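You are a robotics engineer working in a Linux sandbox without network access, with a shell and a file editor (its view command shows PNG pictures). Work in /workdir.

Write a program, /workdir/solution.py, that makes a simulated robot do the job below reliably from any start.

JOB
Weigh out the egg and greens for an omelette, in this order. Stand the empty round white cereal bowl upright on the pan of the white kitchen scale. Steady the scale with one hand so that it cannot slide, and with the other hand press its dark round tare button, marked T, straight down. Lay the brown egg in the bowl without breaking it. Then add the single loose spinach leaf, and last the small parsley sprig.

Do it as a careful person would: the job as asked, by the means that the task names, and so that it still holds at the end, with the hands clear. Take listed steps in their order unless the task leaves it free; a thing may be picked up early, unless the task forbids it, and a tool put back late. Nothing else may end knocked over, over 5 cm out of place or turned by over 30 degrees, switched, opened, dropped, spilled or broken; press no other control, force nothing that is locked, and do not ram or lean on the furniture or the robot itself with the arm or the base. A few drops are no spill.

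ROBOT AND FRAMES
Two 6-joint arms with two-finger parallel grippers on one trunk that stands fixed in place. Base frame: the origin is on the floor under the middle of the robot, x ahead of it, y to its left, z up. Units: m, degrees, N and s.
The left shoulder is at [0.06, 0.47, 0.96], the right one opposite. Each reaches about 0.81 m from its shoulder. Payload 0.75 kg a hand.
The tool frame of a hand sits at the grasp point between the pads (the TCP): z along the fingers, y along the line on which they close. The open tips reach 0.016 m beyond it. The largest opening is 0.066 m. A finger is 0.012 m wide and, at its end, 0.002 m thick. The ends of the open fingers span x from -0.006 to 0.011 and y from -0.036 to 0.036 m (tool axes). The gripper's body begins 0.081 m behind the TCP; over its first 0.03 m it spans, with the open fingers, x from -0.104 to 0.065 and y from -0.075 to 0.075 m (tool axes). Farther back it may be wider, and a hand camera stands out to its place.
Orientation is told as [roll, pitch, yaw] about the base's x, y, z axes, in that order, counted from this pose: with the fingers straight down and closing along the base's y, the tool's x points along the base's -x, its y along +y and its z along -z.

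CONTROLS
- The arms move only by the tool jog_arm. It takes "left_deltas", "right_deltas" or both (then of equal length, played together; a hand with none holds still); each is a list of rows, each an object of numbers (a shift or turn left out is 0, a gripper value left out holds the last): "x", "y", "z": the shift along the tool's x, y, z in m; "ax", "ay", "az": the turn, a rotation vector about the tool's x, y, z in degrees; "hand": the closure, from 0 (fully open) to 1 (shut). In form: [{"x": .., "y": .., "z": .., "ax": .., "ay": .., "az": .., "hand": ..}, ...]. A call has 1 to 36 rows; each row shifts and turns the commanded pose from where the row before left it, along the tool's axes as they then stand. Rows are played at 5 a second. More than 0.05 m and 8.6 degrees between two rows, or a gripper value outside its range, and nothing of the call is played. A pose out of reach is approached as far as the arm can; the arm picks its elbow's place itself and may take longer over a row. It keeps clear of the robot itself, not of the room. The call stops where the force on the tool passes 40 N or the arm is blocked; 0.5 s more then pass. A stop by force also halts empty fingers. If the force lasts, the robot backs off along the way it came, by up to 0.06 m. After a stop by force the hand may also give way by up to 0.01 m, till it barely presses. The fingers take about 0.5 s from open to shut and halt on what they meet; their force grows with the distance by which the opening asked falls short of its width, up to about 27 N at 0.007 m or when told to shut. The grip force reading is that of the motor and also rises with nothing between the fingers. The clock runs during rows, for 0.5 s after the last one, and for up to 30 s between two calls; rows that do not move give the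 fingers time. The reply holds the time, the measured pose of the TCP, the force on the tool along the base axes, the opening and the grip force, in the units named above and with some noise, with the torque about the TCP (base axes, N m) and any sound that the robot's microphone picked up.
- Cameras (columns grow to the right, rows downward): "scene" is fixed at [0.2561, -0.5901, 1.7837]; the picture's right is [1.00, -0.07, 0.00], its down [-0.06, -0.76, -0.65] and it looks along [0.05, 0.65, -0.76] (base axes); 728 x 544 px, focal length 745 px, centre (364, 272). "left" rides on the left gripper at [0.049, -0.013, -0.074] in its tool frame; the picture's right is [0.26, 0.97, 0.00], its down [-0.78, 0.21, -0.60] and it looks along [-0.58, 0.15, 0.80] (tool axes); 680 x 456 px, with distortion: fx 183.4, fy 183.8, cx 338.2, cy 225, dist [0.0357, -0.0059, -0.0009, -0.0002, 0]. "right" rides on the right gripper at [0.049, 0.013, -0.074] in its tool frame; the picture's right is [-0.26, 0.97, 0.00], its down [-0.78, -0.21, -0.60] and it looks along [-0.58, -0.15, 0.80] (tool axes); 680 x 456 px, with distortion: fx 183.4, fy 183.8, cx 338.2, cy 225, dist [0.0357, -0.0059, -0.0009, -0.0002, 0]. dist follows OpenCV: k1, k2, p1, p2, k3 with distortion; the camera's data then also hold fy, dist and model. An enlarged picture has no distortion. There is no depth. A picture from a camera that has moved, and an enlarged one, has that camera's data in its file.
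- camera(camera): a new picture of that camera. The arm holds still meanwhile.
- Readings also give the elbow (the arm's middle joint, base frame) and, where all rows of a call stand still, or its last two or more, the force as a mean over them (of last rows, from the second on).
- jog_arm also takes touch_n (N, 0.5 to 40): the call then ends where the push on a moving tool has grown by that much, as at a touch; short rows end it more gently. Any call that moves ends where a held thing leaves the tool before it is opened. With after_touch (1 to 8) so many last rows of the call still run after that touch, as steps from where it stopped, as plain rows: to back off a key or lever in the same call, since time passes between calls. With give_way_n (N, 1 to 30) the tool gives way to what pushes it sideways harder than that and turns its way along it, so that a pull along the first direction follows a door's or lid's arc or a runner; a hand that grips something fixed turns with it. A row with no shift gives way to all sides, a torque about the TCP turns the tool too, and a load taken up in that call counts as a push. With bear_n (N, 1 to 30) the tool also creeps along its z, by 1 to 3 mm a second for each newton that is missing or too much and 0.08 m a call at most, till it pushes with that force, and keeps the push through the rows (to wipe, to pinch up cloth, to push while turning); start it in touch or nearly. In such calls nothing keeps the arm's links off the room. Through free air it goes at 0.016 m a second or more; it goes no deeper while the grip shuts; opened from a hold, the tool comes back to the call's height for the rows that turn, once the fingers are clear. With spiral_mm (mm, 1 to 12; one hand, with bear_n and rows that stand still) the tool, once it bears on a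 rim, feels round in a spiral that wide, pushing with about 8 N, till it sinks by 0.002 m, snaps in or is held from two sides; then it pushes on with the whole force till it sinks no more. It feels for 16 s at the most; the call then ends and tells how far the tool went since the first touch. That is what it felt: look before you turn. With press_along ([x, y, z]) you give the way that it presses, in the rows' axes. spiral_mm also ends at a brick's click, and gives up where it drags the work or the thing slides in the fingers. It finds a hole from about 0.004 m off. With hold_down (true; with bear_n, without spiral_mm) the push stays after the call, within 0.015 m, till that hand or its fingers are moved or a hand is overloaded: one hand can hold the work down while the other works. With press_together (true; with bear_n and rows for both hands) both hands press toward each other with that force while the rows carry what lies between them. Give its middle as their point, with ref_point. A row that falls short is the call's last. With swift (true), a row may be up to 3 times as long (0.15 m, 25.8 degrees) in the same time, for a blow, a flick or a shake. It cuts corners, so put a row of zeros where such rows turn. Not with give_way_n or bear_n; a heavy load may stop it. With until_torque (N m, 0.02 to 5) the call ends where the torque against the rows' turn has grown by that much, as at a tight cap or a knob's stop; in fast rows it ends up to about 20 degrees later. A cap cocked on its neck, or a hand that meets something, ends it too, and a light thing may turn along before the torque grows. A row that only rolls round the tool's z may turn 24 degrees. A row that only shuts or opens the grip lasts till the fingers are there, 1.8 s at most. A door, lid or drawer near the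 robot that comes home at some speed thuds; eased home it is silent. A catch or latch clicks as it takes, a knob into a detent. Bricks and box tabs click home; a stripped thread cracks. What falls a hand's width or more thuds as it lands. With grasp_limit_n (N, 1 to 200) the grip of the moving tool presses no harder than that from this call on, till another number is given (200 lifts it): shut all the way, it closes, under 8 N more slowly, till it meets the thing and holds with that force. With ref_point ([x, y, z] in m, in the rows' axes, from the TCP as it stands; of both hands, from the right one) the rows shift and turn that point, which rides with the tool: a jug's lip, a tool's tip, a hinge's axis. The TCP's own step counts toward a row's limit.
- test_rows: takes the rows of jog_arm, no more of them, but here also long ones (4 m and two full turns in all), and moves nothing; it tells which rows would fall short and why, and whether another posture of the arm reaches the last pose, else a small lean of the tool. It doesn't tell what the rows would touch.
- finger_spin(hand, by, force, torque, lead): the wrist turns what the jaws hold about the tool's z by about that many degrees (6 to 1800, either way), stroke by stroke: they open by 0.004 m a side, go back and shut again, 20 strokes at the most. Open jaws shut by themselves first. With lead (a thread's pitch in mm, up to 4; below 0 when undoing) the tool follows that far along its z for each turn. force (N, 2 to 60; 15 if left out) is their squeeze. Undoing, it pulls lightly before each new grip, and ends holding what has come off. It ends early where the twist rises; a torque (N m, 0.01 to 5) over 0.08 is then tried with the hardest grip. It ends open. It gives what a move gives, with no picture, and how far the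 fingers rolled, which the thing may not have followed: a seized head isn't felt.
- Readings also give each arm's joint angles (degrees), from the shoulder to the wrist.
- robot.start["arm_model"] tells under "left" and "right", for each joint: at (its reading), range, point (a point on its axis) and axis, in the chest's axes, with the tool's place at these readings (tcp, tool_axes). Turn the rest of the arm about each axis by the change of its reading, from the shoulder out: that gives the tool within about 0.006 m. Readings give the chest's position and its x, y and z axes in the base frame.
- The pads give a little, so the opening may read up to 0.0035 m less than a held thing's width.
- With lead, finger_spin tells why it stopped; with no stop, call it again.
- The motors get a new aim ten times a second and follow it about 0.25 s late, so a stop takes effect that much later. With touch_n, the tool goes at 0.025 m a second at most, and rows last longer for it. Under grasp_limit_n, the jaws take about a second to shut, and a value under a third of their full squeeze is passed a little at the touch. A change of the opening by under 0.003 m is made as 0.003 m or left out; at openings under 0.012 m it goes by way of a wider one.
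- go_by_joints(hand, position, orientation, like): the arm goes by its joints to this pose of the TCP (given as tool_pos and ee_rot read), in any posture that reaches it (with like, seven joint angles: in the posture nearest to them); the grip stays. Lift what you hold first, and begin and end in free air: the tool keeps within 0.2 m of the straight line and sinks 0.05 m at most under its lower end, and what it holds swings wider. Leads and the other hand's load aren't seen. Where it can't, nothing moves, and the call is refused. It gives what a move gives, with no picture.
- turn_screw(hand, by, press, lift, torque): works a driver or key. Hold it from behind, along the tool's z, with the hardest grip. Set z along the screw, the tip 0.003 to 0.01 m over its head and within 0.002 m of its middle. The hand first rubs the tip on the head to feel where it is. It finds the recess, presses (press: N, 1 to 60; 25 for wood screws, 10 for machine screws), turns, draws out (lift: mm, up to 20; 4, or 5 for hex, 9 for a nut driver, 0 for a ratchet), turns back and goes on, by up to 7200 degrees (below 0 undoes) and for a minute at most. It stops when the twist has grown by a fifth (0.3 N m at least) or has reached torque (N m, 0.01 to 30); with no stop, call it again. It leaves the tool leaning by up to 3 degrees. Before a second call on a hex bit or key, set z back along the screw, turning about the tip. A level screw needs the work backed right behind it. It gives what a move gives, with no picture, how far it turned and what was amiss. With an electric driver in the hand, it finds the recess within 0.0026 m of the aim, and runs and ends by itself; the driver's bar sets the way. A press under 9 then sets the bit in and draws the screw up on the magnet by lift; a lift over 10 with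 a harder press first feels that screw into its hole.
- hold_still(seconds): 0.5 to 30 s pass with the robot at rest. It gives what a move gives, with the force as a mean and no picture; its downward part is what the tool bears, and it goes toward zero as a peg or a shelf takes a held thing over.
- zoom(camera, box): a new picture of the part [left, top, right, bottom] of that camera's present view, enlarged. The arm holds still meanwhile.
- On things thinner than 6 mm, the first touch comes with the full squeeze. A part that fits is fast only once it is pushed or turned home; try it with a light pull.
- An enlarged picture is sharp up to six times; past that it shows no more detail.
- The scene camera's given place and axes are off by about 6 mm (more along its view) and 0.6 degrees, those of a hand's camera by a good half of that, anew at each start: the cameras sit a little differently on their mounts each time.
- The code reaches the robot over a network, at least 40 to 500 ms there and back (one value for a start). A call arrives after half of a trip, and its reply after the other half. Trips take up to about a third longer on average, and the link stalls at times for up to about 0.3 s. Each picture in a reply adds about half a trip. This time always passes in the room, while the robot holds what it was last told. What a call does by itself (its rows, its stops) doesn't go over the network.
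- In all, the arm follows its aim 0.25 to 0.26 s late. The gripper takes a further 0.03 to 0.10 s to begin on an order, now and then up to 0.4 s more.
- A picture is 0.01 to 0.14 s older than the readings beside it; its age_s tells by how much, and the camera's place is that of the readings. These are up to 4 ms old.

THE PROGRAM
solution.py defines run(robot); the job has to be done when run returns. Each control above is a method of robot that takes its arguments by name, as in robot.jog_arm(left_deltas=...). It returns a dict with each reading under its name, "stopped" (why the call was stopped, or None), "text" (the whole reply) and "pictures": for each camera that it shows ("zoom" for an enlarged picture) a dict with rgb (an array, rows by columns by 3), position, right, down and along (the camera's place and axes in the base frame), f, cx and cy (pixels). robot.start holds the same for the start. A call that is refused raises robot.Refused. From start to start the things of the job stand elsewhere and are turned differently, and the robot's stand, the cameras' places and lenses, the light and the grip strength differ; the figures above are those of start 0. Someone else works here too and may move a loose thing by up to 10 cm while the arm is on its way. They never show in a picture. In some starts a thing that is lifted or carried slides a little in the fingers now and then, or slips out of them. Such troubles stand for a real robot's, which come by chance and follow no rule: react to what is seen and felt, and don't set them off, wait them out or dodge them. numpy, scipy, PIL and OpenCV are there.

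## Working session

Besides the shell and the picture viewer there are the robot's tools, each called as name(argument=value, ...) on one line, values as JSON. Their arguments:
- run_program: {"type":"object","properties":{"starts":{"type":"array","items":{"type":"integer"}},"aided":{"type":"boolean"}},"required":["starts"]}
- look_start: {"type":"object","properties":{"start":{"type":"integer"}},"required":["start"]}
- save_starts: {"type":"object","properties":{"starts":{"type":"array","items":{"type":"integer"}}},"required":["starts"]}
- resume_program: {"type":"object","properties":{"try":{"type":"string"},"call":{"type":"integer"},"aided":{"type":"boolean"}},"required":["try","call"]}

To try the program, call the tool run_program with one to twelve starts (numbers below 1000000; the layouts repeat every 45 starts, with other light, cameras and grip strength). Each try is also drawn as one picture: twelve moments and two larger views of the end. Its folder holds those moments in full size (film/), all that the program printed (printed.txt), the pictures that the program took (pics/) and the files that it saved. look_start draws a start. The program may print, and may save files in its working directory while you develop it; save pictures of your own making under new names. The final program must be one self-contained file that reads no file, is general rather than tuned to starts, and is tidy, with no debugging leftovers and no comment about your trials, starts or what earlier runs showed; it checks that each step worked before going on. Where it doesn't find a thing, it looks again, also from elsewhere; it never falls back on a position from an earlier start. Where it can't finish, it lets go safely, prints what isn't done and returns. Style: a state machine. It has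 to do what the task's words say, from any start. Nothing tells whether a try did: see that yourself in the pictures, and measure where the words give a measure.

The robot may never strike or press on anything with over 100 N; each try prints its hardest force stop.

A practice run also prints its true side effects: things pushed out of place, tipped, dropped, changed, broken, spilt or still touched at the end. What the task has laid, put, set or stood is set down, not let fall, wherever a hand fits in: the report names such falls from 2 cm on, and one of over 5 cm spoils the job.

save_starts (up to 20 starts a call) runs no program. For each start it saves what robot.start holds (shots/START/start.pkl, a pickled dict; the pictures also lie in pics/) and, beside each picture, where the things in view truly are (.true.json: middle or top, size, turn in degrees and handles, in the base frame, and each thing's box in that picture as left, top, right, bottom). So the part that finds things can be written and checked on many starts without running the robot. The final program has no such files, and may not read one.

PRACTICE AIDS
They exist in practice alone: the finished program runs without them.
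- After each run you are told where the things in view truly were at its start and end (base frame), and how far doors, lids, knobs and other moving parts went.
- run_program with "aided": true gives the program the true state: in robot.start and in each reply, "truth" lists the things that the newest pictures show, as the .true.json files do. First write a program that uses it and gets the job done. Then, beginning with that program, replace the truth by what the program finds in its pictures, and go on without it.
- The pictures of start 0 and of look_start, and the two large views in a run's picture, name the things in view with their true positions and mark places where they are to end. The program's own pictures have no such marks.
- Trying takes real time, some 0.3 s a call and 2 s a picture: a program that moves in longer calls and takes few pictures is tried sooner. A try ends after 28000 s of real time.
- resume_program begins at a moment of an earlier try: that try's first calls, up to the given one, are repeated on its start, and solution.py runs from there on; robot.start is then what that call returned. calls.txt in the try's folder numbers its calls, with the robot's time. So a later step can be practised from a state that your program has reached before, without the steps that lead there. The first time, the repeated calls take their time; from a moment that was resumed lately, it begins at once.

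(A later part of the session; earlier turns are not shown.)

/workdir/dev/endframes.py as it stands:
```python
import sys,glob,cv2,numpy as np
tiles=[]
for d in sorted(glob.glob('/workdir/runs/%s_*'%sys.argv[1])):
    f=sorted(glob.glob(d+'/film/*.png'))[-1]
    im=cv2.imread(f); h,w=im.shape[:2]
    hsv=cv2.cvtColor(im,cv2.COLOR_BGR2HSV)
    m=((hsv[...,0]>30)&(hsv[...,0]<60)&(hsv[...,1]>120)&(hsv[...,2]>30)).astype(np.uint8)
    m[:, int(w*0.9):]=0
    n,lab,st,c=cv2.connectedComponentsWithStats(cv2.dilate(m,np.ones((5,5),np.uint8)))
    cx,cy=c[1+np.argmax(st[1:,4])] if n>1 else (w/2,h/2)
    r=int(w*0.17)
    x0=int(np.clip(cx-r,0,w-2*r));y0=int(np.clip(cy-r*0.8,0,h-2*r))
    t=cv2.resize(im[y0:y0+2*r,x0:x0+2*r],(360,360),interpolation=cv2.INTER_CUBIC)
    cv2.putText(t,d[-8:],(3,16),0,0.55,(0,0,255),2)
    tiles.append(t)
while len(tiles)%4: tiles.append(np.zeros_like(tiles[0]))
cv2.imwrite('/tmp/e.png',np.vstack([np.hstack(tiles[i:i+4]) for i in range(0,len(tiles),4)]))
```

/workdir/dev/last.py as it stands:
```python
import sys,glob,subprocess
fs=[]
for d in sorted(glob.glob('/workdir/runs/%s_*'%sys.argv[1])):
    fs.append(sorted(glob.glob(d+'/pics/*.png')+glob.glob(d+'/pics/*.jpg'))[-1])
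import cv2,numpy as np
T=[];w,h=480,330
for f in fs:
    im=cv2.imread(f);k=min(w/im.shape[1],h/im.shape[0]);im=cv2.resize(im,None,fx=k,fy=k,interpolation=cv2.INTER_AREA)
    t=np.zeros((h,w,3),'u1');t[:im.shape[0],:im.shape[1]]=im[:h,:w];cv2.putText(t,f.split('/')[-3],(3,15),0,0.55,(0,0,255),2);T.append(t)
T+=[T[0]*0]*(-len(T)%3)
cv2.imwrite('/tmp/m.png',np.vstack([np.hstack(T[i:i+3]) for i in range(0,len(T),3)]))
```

View /tmp/m.png

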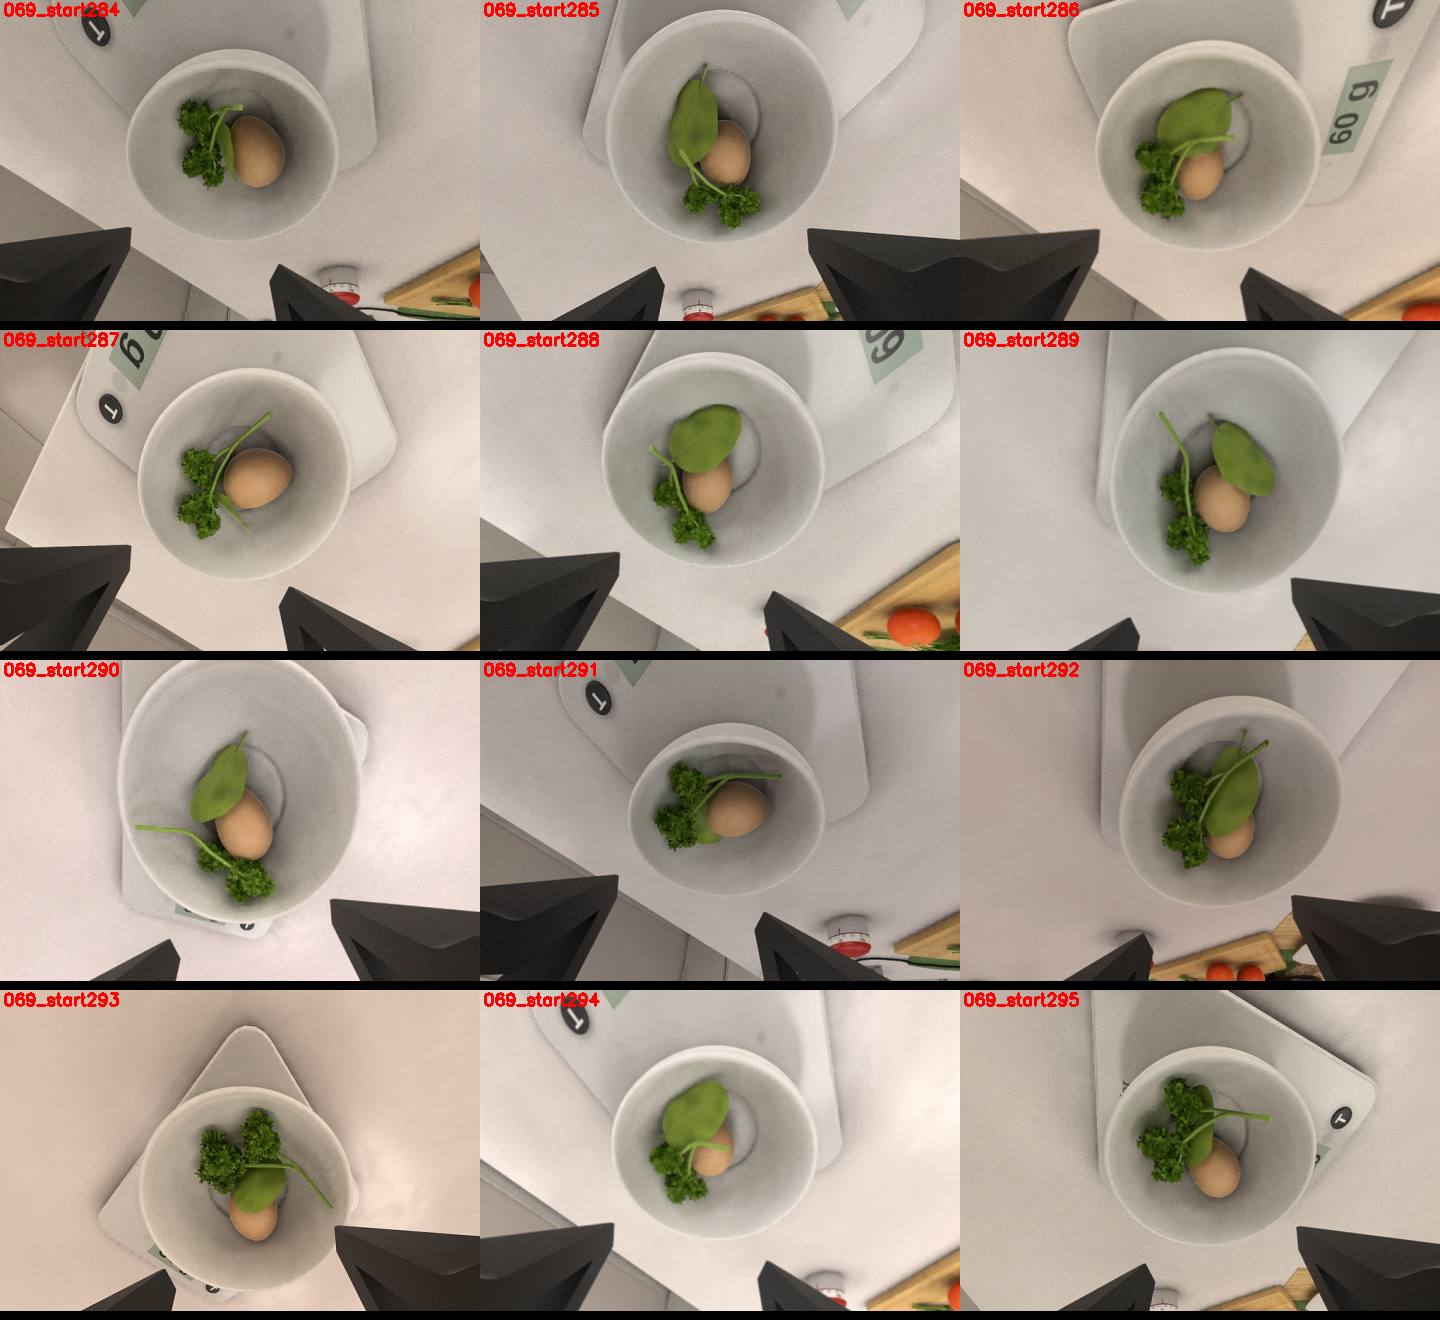

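View /tmp/e.png

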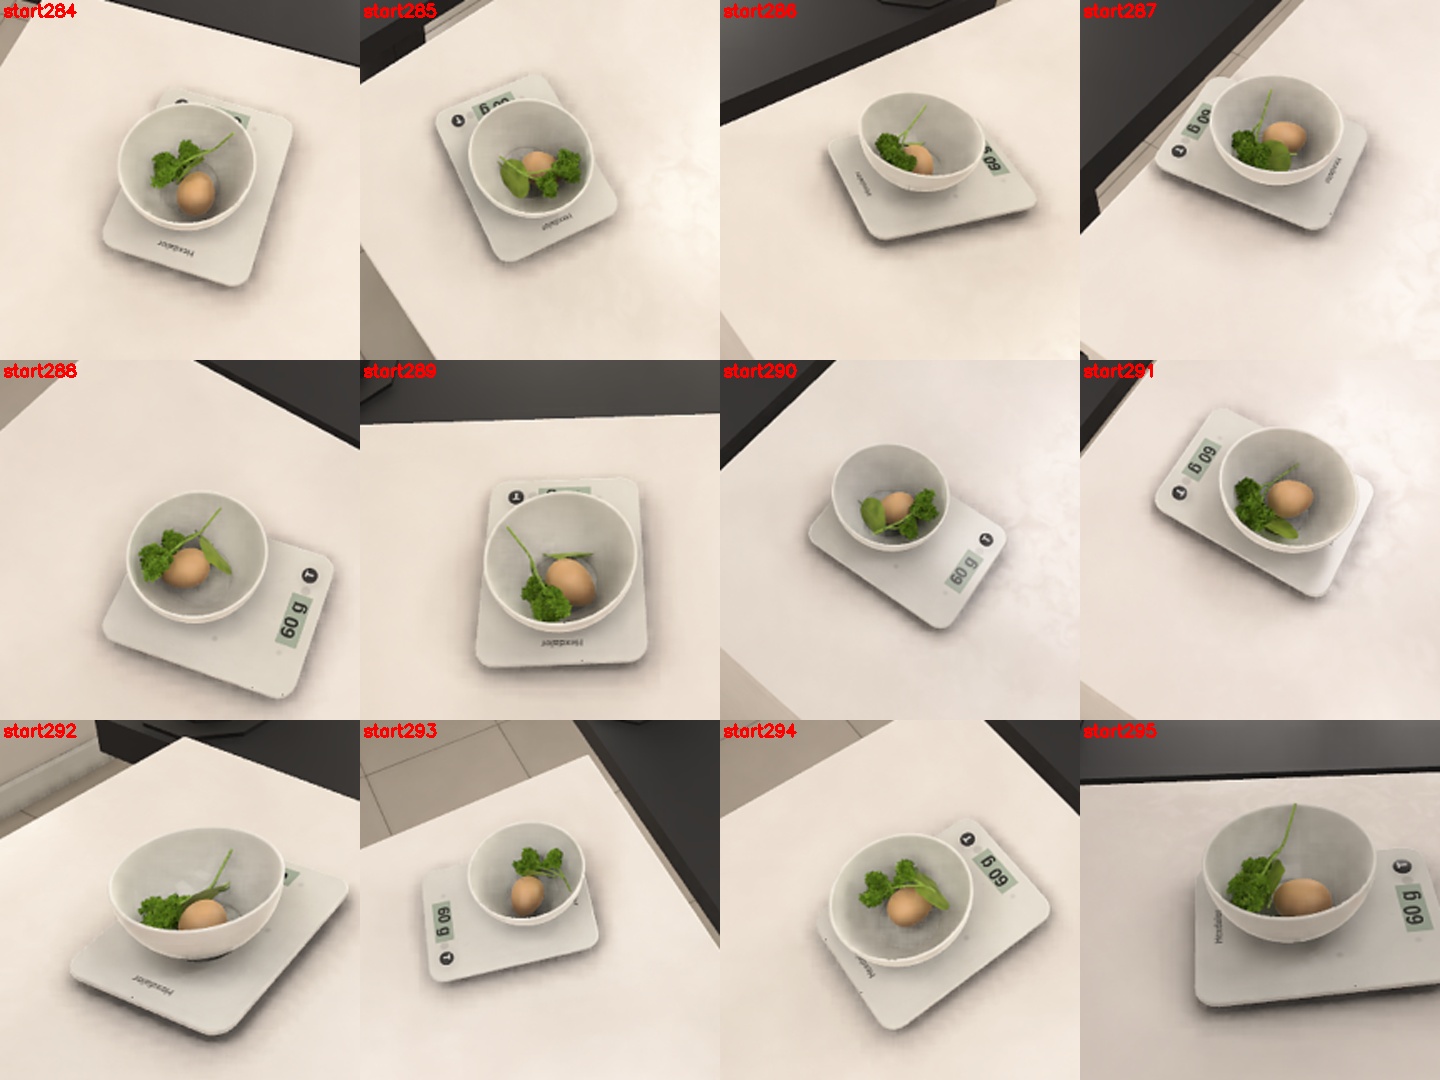

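```bash
cd /workdir && md5sum solution.py keep/final_d.py && python3 dev/lint.py; wc -l solution.py; ls
```

```text
03be2beeef939cc103696a2161e9e996  solution.py
03be2beeef939cc103696a2161e9e996  keep/final_d.py
2093 solution.py
build.py
dev
keep
log.txt
pics
runs
shots
solution.py
src
start0
```

run_program(starts=[296,297,298,299,300,301,302,303,304,305,306,307])

```text
start 296: the program ran to its end; ended at 334 s after 215 calls; force stops 1, the hardest at 40 N; side effects: none; picture: runs/070_start296/film.png
truly, at the start (base frame, m): cereal bowl middle [0.404, 0.268, 0.934], turned -68.0 degrees; kitchen scale pan top [0.542, -0.05, 0.918], turned 4.0 degrees; kitchen scale middle [0.543, -0.068, 0.909], turned 4.0 degrees; kitchen scale tare button middle [0.604, -0.15, 0.919], slid to -0.0 (shut 0.0, open 0.002); egg middle [0.501, -0.327, 0.919], turned 54.0 degrees; spinach leaf middle [0.316, -0.215, 0.904], turned 76.0 degrees; parsley sprig middle [0.336, 0.06, 0.921], turned 124.0 degrees
truly, at the end (base frame, m): cereal bowl middle [0.528, -0.046, 0.952], turned -101.0 degrees; kitchen scale pan top [0.542, -0.05, 0.918], turned 4.0 degrees; kitchen scale middle [0.543, -0.068, 0.909], turned 4.0 degrees; kitchen scale tare button middle [0.604, -0.15, 0.919], slid to -0.0 (shut 0.0, open 0.002); egg middle [0.54, -0.032, 0.945], turned 129.0 degrees; spinach leaf middle [0.514, -0.05, 0.95], turned 54.0 degrees; parsley sprig middle [0.543, -0.073, 0.965], turned -130.0 degrees; china garlic spoon middle [0.635, 0.595, 0.916], turned -59.0 degrees
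truly, parts that move: kitchen scale tare button slides from 0 (shut) to 2 (open) mm: -0 at the start, -0 to 2 on the way, -0 at the end; top right island drawer slides from 0 (shut) to 475 (open) mm: 0 at the start, 0 to 0 on the way, 0 at the end; dial turns from 0 (shut) to 355 (open) degrees: 0 at the start, 0 to 0 on the way, 0 at the end; second right island drawer slides from 0 (shut) to 475 (open) mm: 0 at the start, 0 to 0 on the way, 0 at the end
While standing the bowl on the scale: it is no longer where it was.
While laying the egg in the bowl: the right arm was stopped in row 4 (right hand): the force on the tool passed its limit at 40 N (the readings are from after the stop).
All done.

start 297: the program ran to its end; ended at 412 s after 233 calls; force stops 0; side effects: none; picture: runs/070_start297/film.png
truly, at the start (base frame, m): cereal bowl middle [0.48, 0.25, 0.934], turned -90.0 degrees; kitchen scale pan top [0.518, 0.04, 0.918], turned -90.0 degrees; kitchen scale middle [0.5, 0.04, 0.909], turned -90.0 degrees; kitchen scale tare button middle [0.414, -0.015, 0.919], slid to -0.0 (shut 0.0, open 0.002); egg middle [0.404, -0.185, 0.919], turned -12.0 degrees; spinach leaf middle [0.342, -0.109, 0.904], turned 123.0 degrees; parsley sprig middle [0.311, 0.238, 0.921], turned 73.0 degrees
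truly, at the end (base frame, m): cereal bowl middle [0.517, 0.044, 0.952], turned -106.0 degrees; kitchen scale pan top [0.518, 0.04, 0.918], turned -90.0 degrees; kitchen scale middle [0.5, 0.04, 0.909], turned -90.0 degrees; kitchen scale tare button middle [0.414, -0.015, 0.919], slid to -0.0 (shut 0.0, open 0.002); egg middle [0.524, 0.032, 0.945], turned 44.0 degrees; spinach leaf middle [0.492, 0.042, 0.946], turned 104.0 degrees; parsley sprig middle [0.493, 0.025, 0.976], turned 111.0 degrees
truly, parts that move: kitchen scale tare button slides from 0 (shut) to 2 (open) mm: -0 at the start, -0 to 2 on the way, -0 at the end; top right island drawer slides from 0 (shut) to 475 (open) mm: 0 at the start, 0 to 0 on the way, 0 at the end; second right island drawer slides from 0 (shut) to 475 (open) mm: 0 at the start, 0 to 0 on the way, 0 at the end; dial turns from 0 (shut) to 355 (open) degrees: 0 at the start, 0 to 0 on the way, 0 at the end
All done.

start 298: the program ran to its end; ended at 260 s after 175 calls; force stops 0; side effects: none; picture: runs/070_start298/film.png
truly, at the start (base frame, m): cereal bowl middle [0.43, 0.15, 0.934], turned -90.0 degrees; kitchen scale pan top [0.468, -0.06, 0.918], turned -90.0 degrees; kitchen scale middle [0.45, -0.06, 0.909], turned -90.0 degrees; kitchen scale tare button middle [0.364, -0.115, 0.919], slid to -0.0 (shut 0.0, open 0.002); egg middle [0.492, -0.292, 0.919], turned 148.0 degrees; spinach leaf middle [0.37, -0.213, 0.904], turned -67.0 degrees; parsley sprig middle [0.283, 0.113, 0.921], turned 1.0 degrees; top right island drawer middle [0.477, -0.03, 0.779], slid to 0.0 (shut 0.0, open 0.475)
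truly, at the end (base frame, m): cereal bowl middle [0.468, -0.057, 0.952], turned -102.0 degrees; kitchen scale pan top [0.468, -0.06, 0.918], turned -90.0 degrees; kitchen scale middle [0.45, -0.06, 0.909], turned -90.0 degrees; kitchen scale tare button middle [0.364, -0.115, 0.919], slid to -0.0 (shut 0.0, open 0.002); egg middle [0.482, -0.041, 0.946], turned 136.0 degrees; spinach leaf middle [0.474, -0.078, 0.943], turned -165.0 degrees; parsley sprig middle [0.452, -0.072, 0.976], turned -61.0 degrees; china garlic spoon middle [0.585, 0.595, 0.916], turned -59.0 degrees; square dinner plate middle [0.659, 0.402, 0.914], turned -83.0 degrees; china salt spoon middle [0.636, 0.619, 0.916], turned -57.0 degrees
truly, parts that move: kitchen scale tare button slides from 0 (shut) to 2 (open) mm: -0 at the start, -0 to 2 on the way, -0 at the end; top right island drawer slides from 0 (shut) to 475 (open) mm: 0 at the start, 0 to 0 on the way, 0 at the end; second right island drawer slides from 0 (shut) to 475 (open) mm: 0 at the start, 0 to 0 on the way, 0 at the end; dial turns from 0 (shut) to 355 (open) degrees: 0 at the start, 0 to 0 on the way, 0 at the end
All done.

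start 299: the program ran to its end; ended at 251 s after 169 calls; force stops 0; side effects: none; picture: runs/070_start299/film.png
truly, at the start (base frame, m): cereal bowl middle [0.43, 0.15, 0.934], turned -90.0 degrees; kitchen scale pan top [0.478, -0.044, 0.918], turned -9.0 degrees; kitchen scale middle [0.475, -0.062, 0.909], turned -9.0 degrees; kitchen scale tare button middle [0.516, -0.156, 0.919], slid to -0.0 (shut 0.0, open 0.002); egg middle [0.454, -0.282, 0.919], turned -5.0 degrees; spinach leaf middle [0.287, -0.11, 0.904], turned 67.0 degrees; parsley sprig middle [0.281, 0.205, 0.921], turned -111.0 degrees; top right island drawer middle [0.477, -0.03, 0.779], slid to 0.0 (shut 0.0, open 0.475)
truly, at the end (base frame, m): cereal bowl middle [0.471, -0.05, 0.952], turned -100.0 degrees; kitchen scale pan top [0.478, -0.044, 0.918], turned -9.0 degrees; kitchen scale middle [0.475, -0.062, 0.909], turned -9.0 degrees; kitchen scale tare button middle [0.516, -0.156, 0.919], slid to -0.0 (shut 0.0, open 0.002); egg middle [0.486, -0.042, 0.945], turned -49.0 degrees; spinach leaf middle [0.453, -0.041, 0.942], turned 65.0 degrees; parsley sprig middle [0.457, -0.071, 0.969], turned 160.0 degrees; china garlic spoon middle [0.585, 0.595, 0.916], turned -59.0 degrees; square dinner plate middle [0.659, 0.402, 0.914], turned -83.0 degrees; china salt spoon middle [0.636, 0.619, 0.916], turned -57.0 degrees; mushroom slice middle [0.659, 0.686, 0.955], turned -180.0 degrees
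truly, parts that move: kitchen scale tare button slides from 0 (shut) to 2 (open) mm: -0 at the start, -0 to 2 on the way, -0 at the end; top right island drawer slides from 0 (shut) to 475 (open) mm: 0 at the start, 0 to 0 on the way, 0 at the end; dial turns from 0 (shut) to 355 (open) degrees: 0 at the start, 0 to 0 on the way, 0 at the end; second right island drawer slides from 0 (shut) to 475 (open) mm: 0 at the start, 0 to 0 on the way, 0 at the end
All done.

start 300: the program ran to its end; ended at 353 s after 178 calls; force stops 0; side effects: none; picture: runs/070_start300/film.png
truly, at the start (base frame, m): cereal bowl middle [0.419, 0.146, 0.934], turned -167.0 degrees; kitchen scale pan top [0.478, -0.074, 0.918], turned 103.0 degrees; kitchen scale middle [0.496, -0.07, 0.909], turned 103.0 degrees; kitchen scale tare button middle [0.568, 0.002, 0.919], slid to -0.0 (shut 0.0, open 0.002); egg middle [0.358, -0.305, 0.919], turned -107.0 degrees; spinach leaf middle [0.271, -0.278, 0.904], turned 126.0 degrees; parsley sprig middle [0.252, 0.07, 0.92], turned 91.0 degrees; top right island drawer middle [0.477, -0.08, 0.779], slid to 0.0 (shut 0.0, open 0.475)
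truly, at the end (base frame, m): cereal bowl middle [0.471, -0.075, 0.952], turned 179.0 degrees; kitchen scale pan top [0.479, -0.074, 0.918], turned 103.0 degrees; kitchen scale middle [0.496, -0.07, 0.909], turned 103.0 degrees; kitchen scale tare button middle [0.568, 0.003, 0.919], slid to -0.0 (shut 0.0, open 0.002); egg middle [0.477, -0.066, 0.945], turned -49.0 degrees; spinach leaf middle [0.465, -0.097, 0.945], turned 9.0 degrees; parsley sprig middle [0.487, -0.1, 0.974], turned -146.0 degrees; china salt spoon middle [0.636, 0.569, 0.916], turned -57.0 degrees; mushroom slice middle [0.659, 0.636, 0.955], turned -180.0 degrees; mushroom slice middle [0.667, 0.634, 0.962], turned -27.0 degrees; square dinner plate middle [0.659, 0.352, 0.914], turned -83.0 degrees; mushroom slice middle [0.658, 0.669, 0.953], turned -144.0 degrees
truly, parts that move: kitchen scale tare button slides from 0 (shut) to 2 (open) mm: -0 at the start, -0 to 2 on the way, -0 at the end; top right island drawer slides from 0 (shut) to 475 (open) mm: 0 at the start, 0 to 0 on the way, 0 at the end; dial turns from 0 (shut) to 355 (open) degrees: 0 at the start, 0 to 0 on the way, 0 at the end; second right island drawer slides from 0 (shut) to 475 (open) mm: 0 at the start, 0 to 0 on the way, 0 at the end
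All done.

start 301: the program ran to its end; ended at 701 s after 449 calls; force stops 0; side effects: none; picture: runs/070_start301/film.png
truly, at the start (base frame, m): cereal bowl middle [0.512, 0.19, 0.934], turned -84.0 degrees; kitchen scale pan top [0.576, -0.121, 0.918], turned 93.0 degrees; kitchen scale middle [0.594, -0.12, 0.909], turned 93.0 degrees; kitchen scale tare button middle [0.677, -0.06, 0.919], slid to -0.0 (shut 0.0, open 0.002); egg middle [0.382, -0.253, 0.919], turned -66.0 degrees; spinach leaf middle [0.512, -0.369, 0.904], turned 134.0 degrees; parsley sprig middle [0.375, -0.017, 0.921], turned 148.0 degrees
truly, at the end (base frame, m): cereal bowl middle [0.562, -0.094, 0.952], turned -117.0 degrees; kitchen scale pan top [0.576, -0.085, 0.918], turned 118.0 degrees; kitchen scale middle [0.592, -0.076, 0.909], turned 118.0 degrees; kitchen scale tare button middle [0.642, 0.013, 0.919], slid to -0.0 (shut 0.0, open 0.002); egg middle [0.567, -0.088, 0.945], turned -59.0 degrees; spinach leaf middle [0.548, -0.112, 0.951], turned -157.0 degrees; parsley sprig middle [0.584, -0.129, 0.969], turned -101.0 degrees
truly, parts that move: kitchen scale tare button slides from 0 (shut) to 2 (open) mm: -0 at the start, -0 to 2 on the way, -0 at the end; top right island drawer slides from 0 (shut) to 475 (open) mm: 0 at the start, 0 to 0 on the way, 0 at the end; dial turns from 0 (shut) to 355 (open) degrees: 0 at the start, 0 to 0 on the way, 0 at the end; second right island drawer slides from 0 (shut) to 475 (open) mm: 0 at the start, 0 to 0 on the way, 0 at the end; third right island drawer slides from 0 (shut) to 475 (open) mm: 0 at the start, 0 to 0 on the way, 0 at the end
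While taring the scale: the scale does not show zero.
While taring the scale: the scale does not show zero.
While taring the scale: the scale does not show zero.
While taring the scale: the scale does not show zero.
While taring the scale: the scale does not show zero.
While taring the scale: the scale does not show zero.
All done.

start 302: the program ran to its end; ended at 404 s after 233 calls; force stops 0; side effects: none; picture: runs/070_start302/film.png
truly, at the start (base frame, m): cereal bowl middle [0.337, 0.166, 0.934], turned 162.0 degrees; kitchen scale pan top [0.48, -0.134, 0.918], turned -175.0 degrees; kitchen scale middle [0.478, -0.116, 0.909], turned -175.0 degrees; kitchen scale tare button middle [0.416, -0.035, 0.919], slid to -0.0 (shut 0.0, open 0.002); egg middle [0.391, -0.247, 0.919], turned -79.0 degrees; spinach leaf middle [0.286, -0.285, 0.904], turned 107.0 degrees; parsley sprig middle [0.266, -0.048, 0.921], turned 105.0 degrees; top right island drawer middle [0.477, -0.08, 0.779], slid to 0.0 (shut 0.0, open 0.475)
truly, at the end (base frame, m): cereal bowl middle [0.484, -0.132, 0.952], turned 112.0 degrees; kitchen scale pan top [0.48, -0.134, 0.918], turned -175.0 degrees; kitchen scale middle [0.478, -0.116, 0.909], turned -175.0 degrees; kitchen scale tare button middle [0.416, -0.035, 0.919], slid to -0.0 (shut 0.0, open 0.002); egg middle [0.491, -0.128, 0.945], turned -92.0 degrees; spinach leaf middle [0.463, -0.142, 0.944], turned 114.0 degrees; parsley sprig middle [0.494, -0.161, 0.97], turned -152.0 degrees; china garlic spoon middle [0.585, 0.545, 0.916], turned -59.0 degrees; china salt spoon middle [0.636, 0.569, 0.916], turned -57.0 degrees; mushroom slice middle [0.659, 0.636, 0.955], turned -180.0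 degrees; mushroom slice middle [0.667, 0.634, 0.962], turned -27.0 degrees; square dinner plate middle [0.659, 0.352, 0.914], turned -83.0 degrees; mushroom slice middle [0.658, 0.669, 0.953], turned -144.0 degrees; mushroom slice middle [0.684, 0.629, 0.952], turned -15.0 degrees; mushroom slice middle [0.666, 0.674, 0.959], turned 174.0 degrees
truly, parts that move: kitchen scale tare button slides from 0 (shut) to 2 (open) mm: -0 at the start, -0 to 2 on the way, -0 at the end; top right island drawer slides from 0 (shut) to 475 (open) mm: 0 at the start, 0 to 0 on the way, 0 at the end; dial turns from 0 (shut) to 355 (open) degrees: 0 at the start, 0 to 0 on the way, 0 at the end; second right island drawer slides from 0 (shut) to 475 (open) mm: 0 at the start, 0 to 0 on the way, 0 at the end
While standing the bowl on the scale: it is no longer where it was.
All done.

start 303: the program ran to its end; ended at 335 s after 207 calls; force stops 0; side effects: none; picture: runs/070_start303/film.png
truly, at the start (base frame, m): cereal bowl middle [0.439, 0.377, 0.934], turned 23.0 degrees; kitchen scale pan top [0.511, 0.037, 0.918], turned 95.0 degrees; kitchen scale middle [0.529, 0.039, 0.909], turned 95.0 degrees; kitchen scale tare button middle [0.61, 0.101, 0.919], slid to -0.0 (shut 0.0, open 0.002); egg middle [0.466, -0.187, 0.919], turned -53.0 degrees; spinach leaf middle [0.334, -0.215, 0.904], turned -112.0 degrees; parsley sprig middle [0.311, 0.182, 0.921], turned 108.0 degrees
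truly, at the end (base frame, m): cereal bowl middle [0.512, 0.039, 0.952], turned 5.0 degrees; kitchen scale pan top [0.511, 0.037, 0.918], turned 95.0 degrees; kitchen scale middle [0.529, 0.039, 0.909], turned 95.0 degrees; kitchen scale tare button middle [0.61, 0.101, 0.919], slid to -0.0 (shut 0.0, open 0.002); egg middle [0.518, 0.032, 0.945], turned 41.0 degrees; spinach leaf middle [0.51, 0.003, 0.943], turned 155.0 degrees; parsley sprig middle [0.499, 0.036, 0.973], turned 77.0 degrees
truly, parts that move: kitchen scale tare button slides from 0 (shut) to 2 (open) mm: -0 at the start, -0 to 2 on the way, -0 at the end; top right island drawer slides from 0 (shut) to 475 (open) mm: 0 at the start, 0 to 0 on the way, 0 at the end; dial turns from 0 (shut) to 355 (open) degrees: 0 at the start, 0 to 0 on the way, 0 at the end; second right island drawer slides from 0 (shut) to 475 (open) mm: 0 at the start, 0 to 0 on the way, 0 at the end
All done.

start 304: the program ran to its end; ended at 381 s after 248 calls; force stops 0; side effects: none; picture: runs/070_start304/film.png
truly, at the start (base frame, m): cereal bowl middle [0.437, 0.317, 0.934], turned -90.0 degrees; kitchen scale pan top [0.498, 0.041, 0.918], turned 98.0 degrees; kitchen scale middle [0.516, 0.043, 0.909], turned 98.0 degrees; kitchen scale tare button middle [0.594, 0.109, 0.919], slid to -0.0 (shut 0.0, open 0.002); egg middle [0.551, -0.239, 0.919], turned 110.0 degrees; spinach leaf middle [0.325, -0.164, 0.904], turned 6.0 degrees; parsley sprig middle [0.33, 0.174, 0.921], turned -72.0 degrees
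truly, at the end (base frame, m): cereal bowl middle [0.485, 0.048, 0.952], turned -119.0 degrees; kitchen scale pan top [0.498, 0.041, 0.918], turned 98.0 degrees; kitchen scale middle [0.516, 0.043, 0.909], turned 98.0 degrees; kitchen scale tare button middle [0.594, 0.109, 0.919], slid to -0.0 (shut 0.0, open 0.002); egg middle [0.494, 0.034, 0.945], turned 48.0 degrees; spinach leaf middle [0.471, 0.063, 0.944], turned 40.0 degrees; parsley sprig middle [0.503, 0.033, 0.986], turned 126.0 degrees
truly, parts that move: kitchen scale tare button slides from 0 (shut) to 2 (open) mm: -0 at the start, -0 to 2 on the way, -0 at the end; top right island drawer slides from 0 (shut) to 475 (open) mm: 0 at the start, 0 to 0 on the way, 0 at the end; dial turns from 0 (shut) to 355 (open) degrees: 0 at the start, 0 to 0 on the way, 0 at the end; second right island drawer slides from 0 (shut) to 475 (open) mm: 0 at the start, 0 to 0 on the way, 0 at the end; third right island drawer slides from 0 (shut) to 475 (open) mm: 0 at the start, 0 to 0 on the way, 0 at the end
While adding the spinach leaf: the left arm was stopped in row 6 (left hand): the held thing left the tool.
All done.

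start 305: the program ran to its end; ended at 285 s after 172 calls; force stops 0; side effects: none; picture: runs/070_start305/film.png
truly, at the start (base frame, m): cereal bowl middle [0.43, 0.2, 0.934], turned -90.0 degrees; kitchen scale pan top [0.341, -0.028, 0.918], turned 95.0 degrees; kitchen scale middle [0.359, -0.027, 0.909], turned 95.0 degrees; kitchen scale tare button middle [0.44, 0.035, 0.919], slid to -0.0 (shut 0.0, open 0.002); egg middle [0.504, -0.264, 0.919], turned 80.0 degrees; spinach leaf middle [0.381, -0.199, 0.904], turned 54.0 degrees; parsley sprig middle [0.282, 0.182, 0.921], turned 121.0 degrees; top right island drawer middle [0.477, 0.02, 0.779], slid to 0.0 (shut 0.0, open 0.475)
truly, at the end (base frame, m): cereal bowl middle [0.344, -0.035, 0.952], turned -111.0 degrees; kitchen scale pan top [0.341, -0.028, 0.918], turned 95.0 degrees; kitchen scale middle [0.359, -0.027, 0.909], turned 95.0 degrees; kitchen scale tare button middle [0.44, 0.035, 0.919], slid to -0.0 (shut 0.0, open 0.002); egg middle [0.352, -0.022, 0.945], turned 141.0 degrees; spinach leaf middle [0.338, -0.055, 0.946], turned 133.0 degrees; parsley sprig middle [0.318, -0.04, 0.972], turned 89.0 degrees; china garlic spoon middle [0.585, 0.645, 0.916], turned -59.0 degrees; square dinner plate middle [0.659, 0.453, 0.914], turned -83.0 degrees; china salt spoon middle [0.635, 0.669, 0.916], turned -57.0 degrees
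truly, parts that move: kitchen scale tare button slides from 0 (shut) to 2 (open) mm: -0 at the start, -0 to 2 on the way, -0 at the end; top right island drawer slides from 0 (shut) to 475 (open) mm: 0 at the start, 0 to 0 on the way, 0 at the end; second right island drawer slides from 0 (shut) to 475 (open) mm: 0 at the start, 0 to 0 on the way, 0 at the end; dial turns from 0 (shut) to 355 (open) degrees: 0 at the start, 0 to 0 on the way, 0 at the end; third right island drawer slides from 0 (shut) to 475 (open) mm: 0 at the start, 0 to 0 on the way, 0 at the end
While standing the bowl on the scale: it is no longer where it was.
All done.

start 306: the program ran to its end; ended at 393 s after 243 calls; force stops 0; side effects: none; picture: runs/070_start306/film.png
truly, at the start (base frame, m): cereal bowl middle [0.49, 0.176, 0.934], turned 103.0 degrees; kitchen scale pan top [0.606, -0.13, 0.918], turned -102.0 degrees; kitchen scale middle [0.588, -0.126, 0.909], turned -102.0 degrees; kitchen scale tare button middle [0.492, -0.162, 0.919], slid to -0.0 (shut 0.0, open 0.002); egg middle [0.586, -0.251, 0.919], turned -172.0 degrees; spinach leaf middle [0.456, -0.322, 0.904], turned -43.0 degrees; parsley sprig middle [0.373, -0.014, 0.921], turned 74.0 degrees
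truly, at the end (base frame, m): cereal bowl middle [0.602, -0.13, 0.952], turned 86.0 degrees; kitchen scale pan top [0.606, -0.13, 0.918], turned -102.0 degrees; kitchen scale middle [0.588, -0.126, 0.909], turned -102.0 degrees; kitchen scale tare button middle [0.492, -0.162, 0.919], slid to -0.0 (shut 0.0, open 0.002); egg middle [0.609, -0.12, 0.945], turned 134.0 degrees; spinach leaf middle [0.578, -0.138, 0.934], turned 155.0 degrees; parsley sprig middle [0.608, -0.142, 0.97], turned 137.0 degrees
truly, parts that move: kitchen scale tare button slides from 0 (shut) to 2 (open) mm: -0 at the start, -0 to 2 on the way, -0 at the end; top right island drawer slides from 0 (shut) to 475 (open) mm: 0 at the start, 0 to 0 on the way, 0 at the end; second right island drawer slides from 0 (shut) to 475 (open) mm: 0 at the start, 0 to 0 on the way, 0 at the end; dial turns from 0 (shut) to 355 (open) degrees: 0 at the start, 0 to 0 on the way, 0 at the end; third right island drawer slides from 0 (shut) to 475 (open) mm: 0 at the start, 0 to 0 on the way, 0 at the end
While adding the spinach leaf: the right arm was stopped in row 8 (right hand): the held thing left the tool.
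All done.

start 307: the program ran to its end; ended at 268 s after 181 calls; force stops 0; side effects: none; picture: runs/070_start307/film.png
truly, at the start (base frame, m): cereal bowl middle [0.419, 0.251, 0.934], turned 94.0 degrees; kitchen scale pan top [0.476, -0.044, 0.918], turned -90.0 degrees; kitchen scale middle [0.458, -0.044, 0.909], turned -90.0 degrees; kitchen scale tare button middle [0.372, -0.099, 0.919], slid to -0.0 (shut 0.0, open 0.002); egg middle [0.47, -0.216, 0.919], turned -116.0 degrees; spinach leaf middle [0.257, -0.156, 0.904], turned 132.0 degrees; parsley sprig middle [0.27, 0.266, 0.921], turned 72.0 degrees; top right island drawer middle [0.477, 0.02, 0.779], slid to 0.0 (shut 0.0, open 0.475)
truly, at the end (base frame, m): cereal bowl middle [0.488, -0.049, 0.952], turned 79.0 degrees; kitchen scale pan top [0.476, -0.044, 0.918], turned -90.0 degrees; kitchen scale middle [0.458, -0.044, 0.909], turned -90.0 degrees; kitchen scale tare button middle [0.372, -0.099, 0.919], slid to -0.0 (shut 0.0, open 0.002); egg middle [0.494, -0.041, 0.945], turned -51.0 degrees; spinach leaf middle [0.475, -0.06, 0.953], turned 21.0 degrees; parsley sprig middle [0.47, -0.063, 0.979], turned 56.0 degrees; china garlic spoon middle [0.585, 0.645, 0.916], turned -59.0 degrees; square dinner plate middle [0.659, 0.453, 0.914], turned -83.0 degrees; china salt spoon middle [0.635, 0.669, 0.916], turned -57.0 degrees
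truly, parts that move: kitchen scale tare button slides from 0 (shut) to 2 (open) mm: -0 at the start, -0 to 2 on the way, -0 at the end; top right island drawer slides from 0 (shut) to 475 (open) mm: 0 at the start, 0 to 0 on the way, 0 at the end; second right island drawer slides from 0 (shut) to 475 (open) mm: 0 at the start, 0 to 0 on the way, 0 at the end; dial turns from 0 (shut) to 355 (open) degrees: 0 at the start, 0 to 0 on the way, 0 at the end
All done.
```

```bash
cd /workdir && python3 dev/last.py 070 && python3 dev/endframes.py 070; cat runs/070_start301/printed.txt; ls runs/070_start301/pics | wc -l; cat runs/070_start301/calls.txt | head -330 | tail -270 | cut -c1-170
```

```text
While taring the scale: the scale does not show zero.
While taring the scale: the scale does not show zero.
While taring the scale: the scale does not show zero.
While taring the scale: the scale does not show zero.
While taring the scale: the scale does not show zero.
While taring the scale: the scale does not show zero.
All done.
152
61 112.5 s jog_arm
62 113.8 s jog_arm
63 115.1 s jog_arm
64 116.5 s jog_arm
65 117.8 s jog_arm
66 118.7 s jog_arm
67 120.5 s jog_arm
68 121.8 s jog_arm
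69 122.0 s zoom
70 124.3 s jog_arm
71 125.4 s jog_arm
72 126.5 s jog_arm
73 127.5 s jog_arm
74 128.6 s jog_arm
75 129.6 s jog_arm
76 130.7 s jog_arm
77 131.8 s jog_arm
78 132.9 s jog_arm
79 133.9 s jog_arm
80 135.0 s jog_arm
81 136.1 s jog_arm
82 137.2 s jog_arm
83 138.2 s jog_arm
84 139.1 s jog_arm
85 139.2 s zoom
86 140.8 s jog_arm
87 142.0 s jog_arm
88 142.9 s jog_arm
89 143.8 s jog_arm
90 144.7 s jog_arm
91 145.5 s jog_arm
92 146.8 s jog_arm
93 149.1 s jog_arm
94 154.6 s jog_arm
95 158.2 s jog_arm
96 158.4 s zoom
97 162.9 s jog_arm
98 163.0 s zoom
99 164.5 s jog_arm
100 164.6 s zoom
101 166.2 s jog_arm
102 167.5 s jog_arm
103 168.7 s jog_arm
104 170.0 s jog_arm
105 171.4 s jog_arm
106 172.3 s jog_arm
107 174.2 s jog_arm
108 175.5 s jog_arm
109 175.6 s zoom
110 177.9 s jog_arm
111 179.0 s jog_arm
112 180.1 s jog_arm
113 181.2 s jog_arm
114 182.2 s jog_arm
115 183.3 s jog_arm
116 184.4 s jog_arm
117 184.6 s zoom
118 186.1 s jog_arm
119 187.3 s jog_arm
120 188.2 s jog_arm
121 189.1 s jog_arm
122 189.9 s jog_arm
123 190.8 s jog_arm
124 192.1 s jog_arm
125 194.3 s jog_arm
126 197.8 s jog_arm
127 197.9 s zoom
128 203.6 s jog_arm
129 203.8 s zoom
130 205.9 s jog_arm
131 207.2 s jog_arm
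132 208.1 s jog_arm
133 208.9 s jog_arm
134 209.8 s jog_arm
135 210.7 s jog_arm
136 211.5 s jog_arm
137 212.4 s jog_arm
138 213.3 s jog_arm
139 214.3 s jog_arm
140 215.2 s jog_arm
141 221.7 s jog_arm
142 221.9 s zoom
143 223.0 s jog_arm
144 224.1 s jog_arm
145 225.4 s jog_arm
146 226.2 s jog_arm
147 227.1 s jog_arm
148 228.3 s jog_arm
149 229.1 s jog_arm
150 230.1 s jog_arm
151 231.0 s jog_arm
152 231.8 s jog_arm
153 232.7 s jog_arm
154 233.7 s jog_arm
155 234.5 s jog_arm
156 235.4 s jog_arm
157 236.3 s jog_arm
158 238.6 s jog_arm
159 241.1 s jog_arm
160 247.2 s jog_arm
161 251.0 s jog_arm
162 251.2 s zoom
163 252.4 s jog_arm
164 253.5 s jog_arm
165 261.1 s jog_arm
166 261.2 s zoom
167 263.1 s jog_arm
168 264.5 s jog_arm
169 265.5 s jog_arm
170 266.5 s jog_arm
171 267.3 s jog_arm
172 268.2 s jog_arm
173 269.0 s jog_arm
174 269.9 s jog_arm
175 270.8 s jog_arm
176 271.7 s jog_arm
177 272.5 s jog_arm
178 273.4 s jog_arm
179 279.6 s jog_arm
180 279.8 s zoom
181 281.0 s jog_arm
182 282.2 s jog_arm
183 283.7 s jog_arm
184 284.6 s jog_arm
185 285.5 s jog_arm
186 286.4 s jog_arm
187 287.5 s jog_arm
188 288.4 s jog_arm
189 289.2 s jog_arm
190 290.1 s jog_arm
191 290.9 s jog_arm
192 293.3 s jog_arm
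193 295.8 s jog_arm
194 301.9 s jog_arm
195 306.7 s jog_arm
196 306.9 s zoom
197 308.3 s jog_arm
198 309.4 s jog_arm
199 316.0 s jog_arm
200 316.1 s zoom
201 317.9 s jog_arm
202 319.2 s jog_arm
203 320.0 s jog_arm
204 320.9 s jog_arm
205 321.7 s jog_arm
206 322.6 s jog_arm
207 323.5 s jog_arm
208 324.4 s jog_arm
209 325.3 s jog_arm
210 326.2 s jog_arm
211 332.3 s jog_arm
212 332.4 s zoom
213 334.1 s jog_arm
214 335.4 s jog_arm
215 336.9 s jog_arm
216 337.8 s jog_arm
217 338.6 s jog_arm
218 339.5 s jog_arm
219 340.6 s jog_arm
220 341.5 s jog_arm
221 342.3 s jog_arm
222 343.2 s jog_arm
223 344.1 s jog_arm
224 345.0 s jog_arm
225 347.2 s jog_arm
226 349.7 s jog_arm
227 355.8 s jog_arm
228 359.6 s jog_arm
229 359.8 s zoom
230 361.1 s jog_arm
231 362.2 s jog_arm
232 369.4 s jog_arm
233 369.6 s zoom
234 371.4 s jog_arm
235 372.6 s jog_arm
236 373.5 s jog_arm
237 374.4 s jog_arm
238 375.4 s jog_arm
239 376.2 s jog_arm
240 377.1 s jog_arm
241 378.1 s jog_arm
242 378.9 s jog_arm
243 379.8 s jog_arm
244 380.7 s jog_arm
245 381.6 s jog_arm
246 387.6 s jog_arm
247 387.8 s zoom
248 388.9 s jog_arm
249 390.4 s jog_arm
250 391.7 s jog_arm
251 392.6 s jog_arm
252 393.5 s jog_arm
253 394.3 s jog_arm
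254 395.3 s jog_arm
255 396.2 s jog_arm
256 397.1 s jog_arm
257 397.9 s jog_arm
258 398.8 s jog_arm
259 399.6 s jog_arm
260 400.6 s jog_arm
261 402.8 s jog_arm
262 405.3 s jog_arm
263 411.8 s jog_arm
264 416.7 s jog_arm
265 416.8 s zoom
266 418.0 s jog_arm
267 419.1 s jog_arm
268 425.8 s jog_arm
269 426.0 s zoom
270 427.8 s jog_arm
271 429.0 s jog_arm
272 429.9 s jog_arm
273 430.8 s jog_arm
274 431.6 s jog_arm
275 432.5 s jog_arm
276 433.4 s jog_arm
277 434.3 s jog_arm
278 435.1 s jog_arm
279 436.0 s jog_arm
280 442.1 s jog_arm
281 442.2 s zoom
282 443.4 s jog_arm
283 444.8 s jog_arm
284 446.1 s jog_arm
285 447.0 s jog_arm
286 447.8 s jog_arm
287 448.7 s jog_arm
288 449.6 s jog_arm
289 450.5 s jog_arm
290 451.3 s jog_arm
291 452.3 s jog_arm
292 453.2 s jog_arm
293 455.6 s jog_arm
294 458.1 s jog_arm
295 464.4 s jog_arm
296 468.3 s jog_arm
297 468.4 s zoom
298 469.6 s jog_arm
299 470.7 s jog_arm
300 477.9 s jog_arm
301 478.1 s zoom
302 479.9 s jog_arm
303 481.1 s jog_arm
304 482.0 s jog_arm
305 482.9 s jog_arm
306 484.0 s jog_arm
307 485.0 s jog_arm
308 485.8 s jog_arm
309 486.7 s jog_arm
310 487.5 s jog_arm
311 488.4 s jog_arm
312 489.3 s jog_arm
313 490.1 s jog_arm
314 496.2 s jog_arm
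315 496.4 s zoom
316 497.7 s jog_arm
317 499.4 s jog_arm
318 500.6 s jog_arm
319 501.5 s jog_arm
320 502.5 s jog_arm
321 503.4 s jog_arm
322 504.3 s jog_arm
323 505.2 s jog_arm
324 506.1 s jog_arm
325 506.9 s jog_arm
326 507.9 s jog_arm
327 508.7 s jog_arm
328 509.6 s jog_arm
329 510.5 s jog_arm
330 512.9 s jog_arm
```

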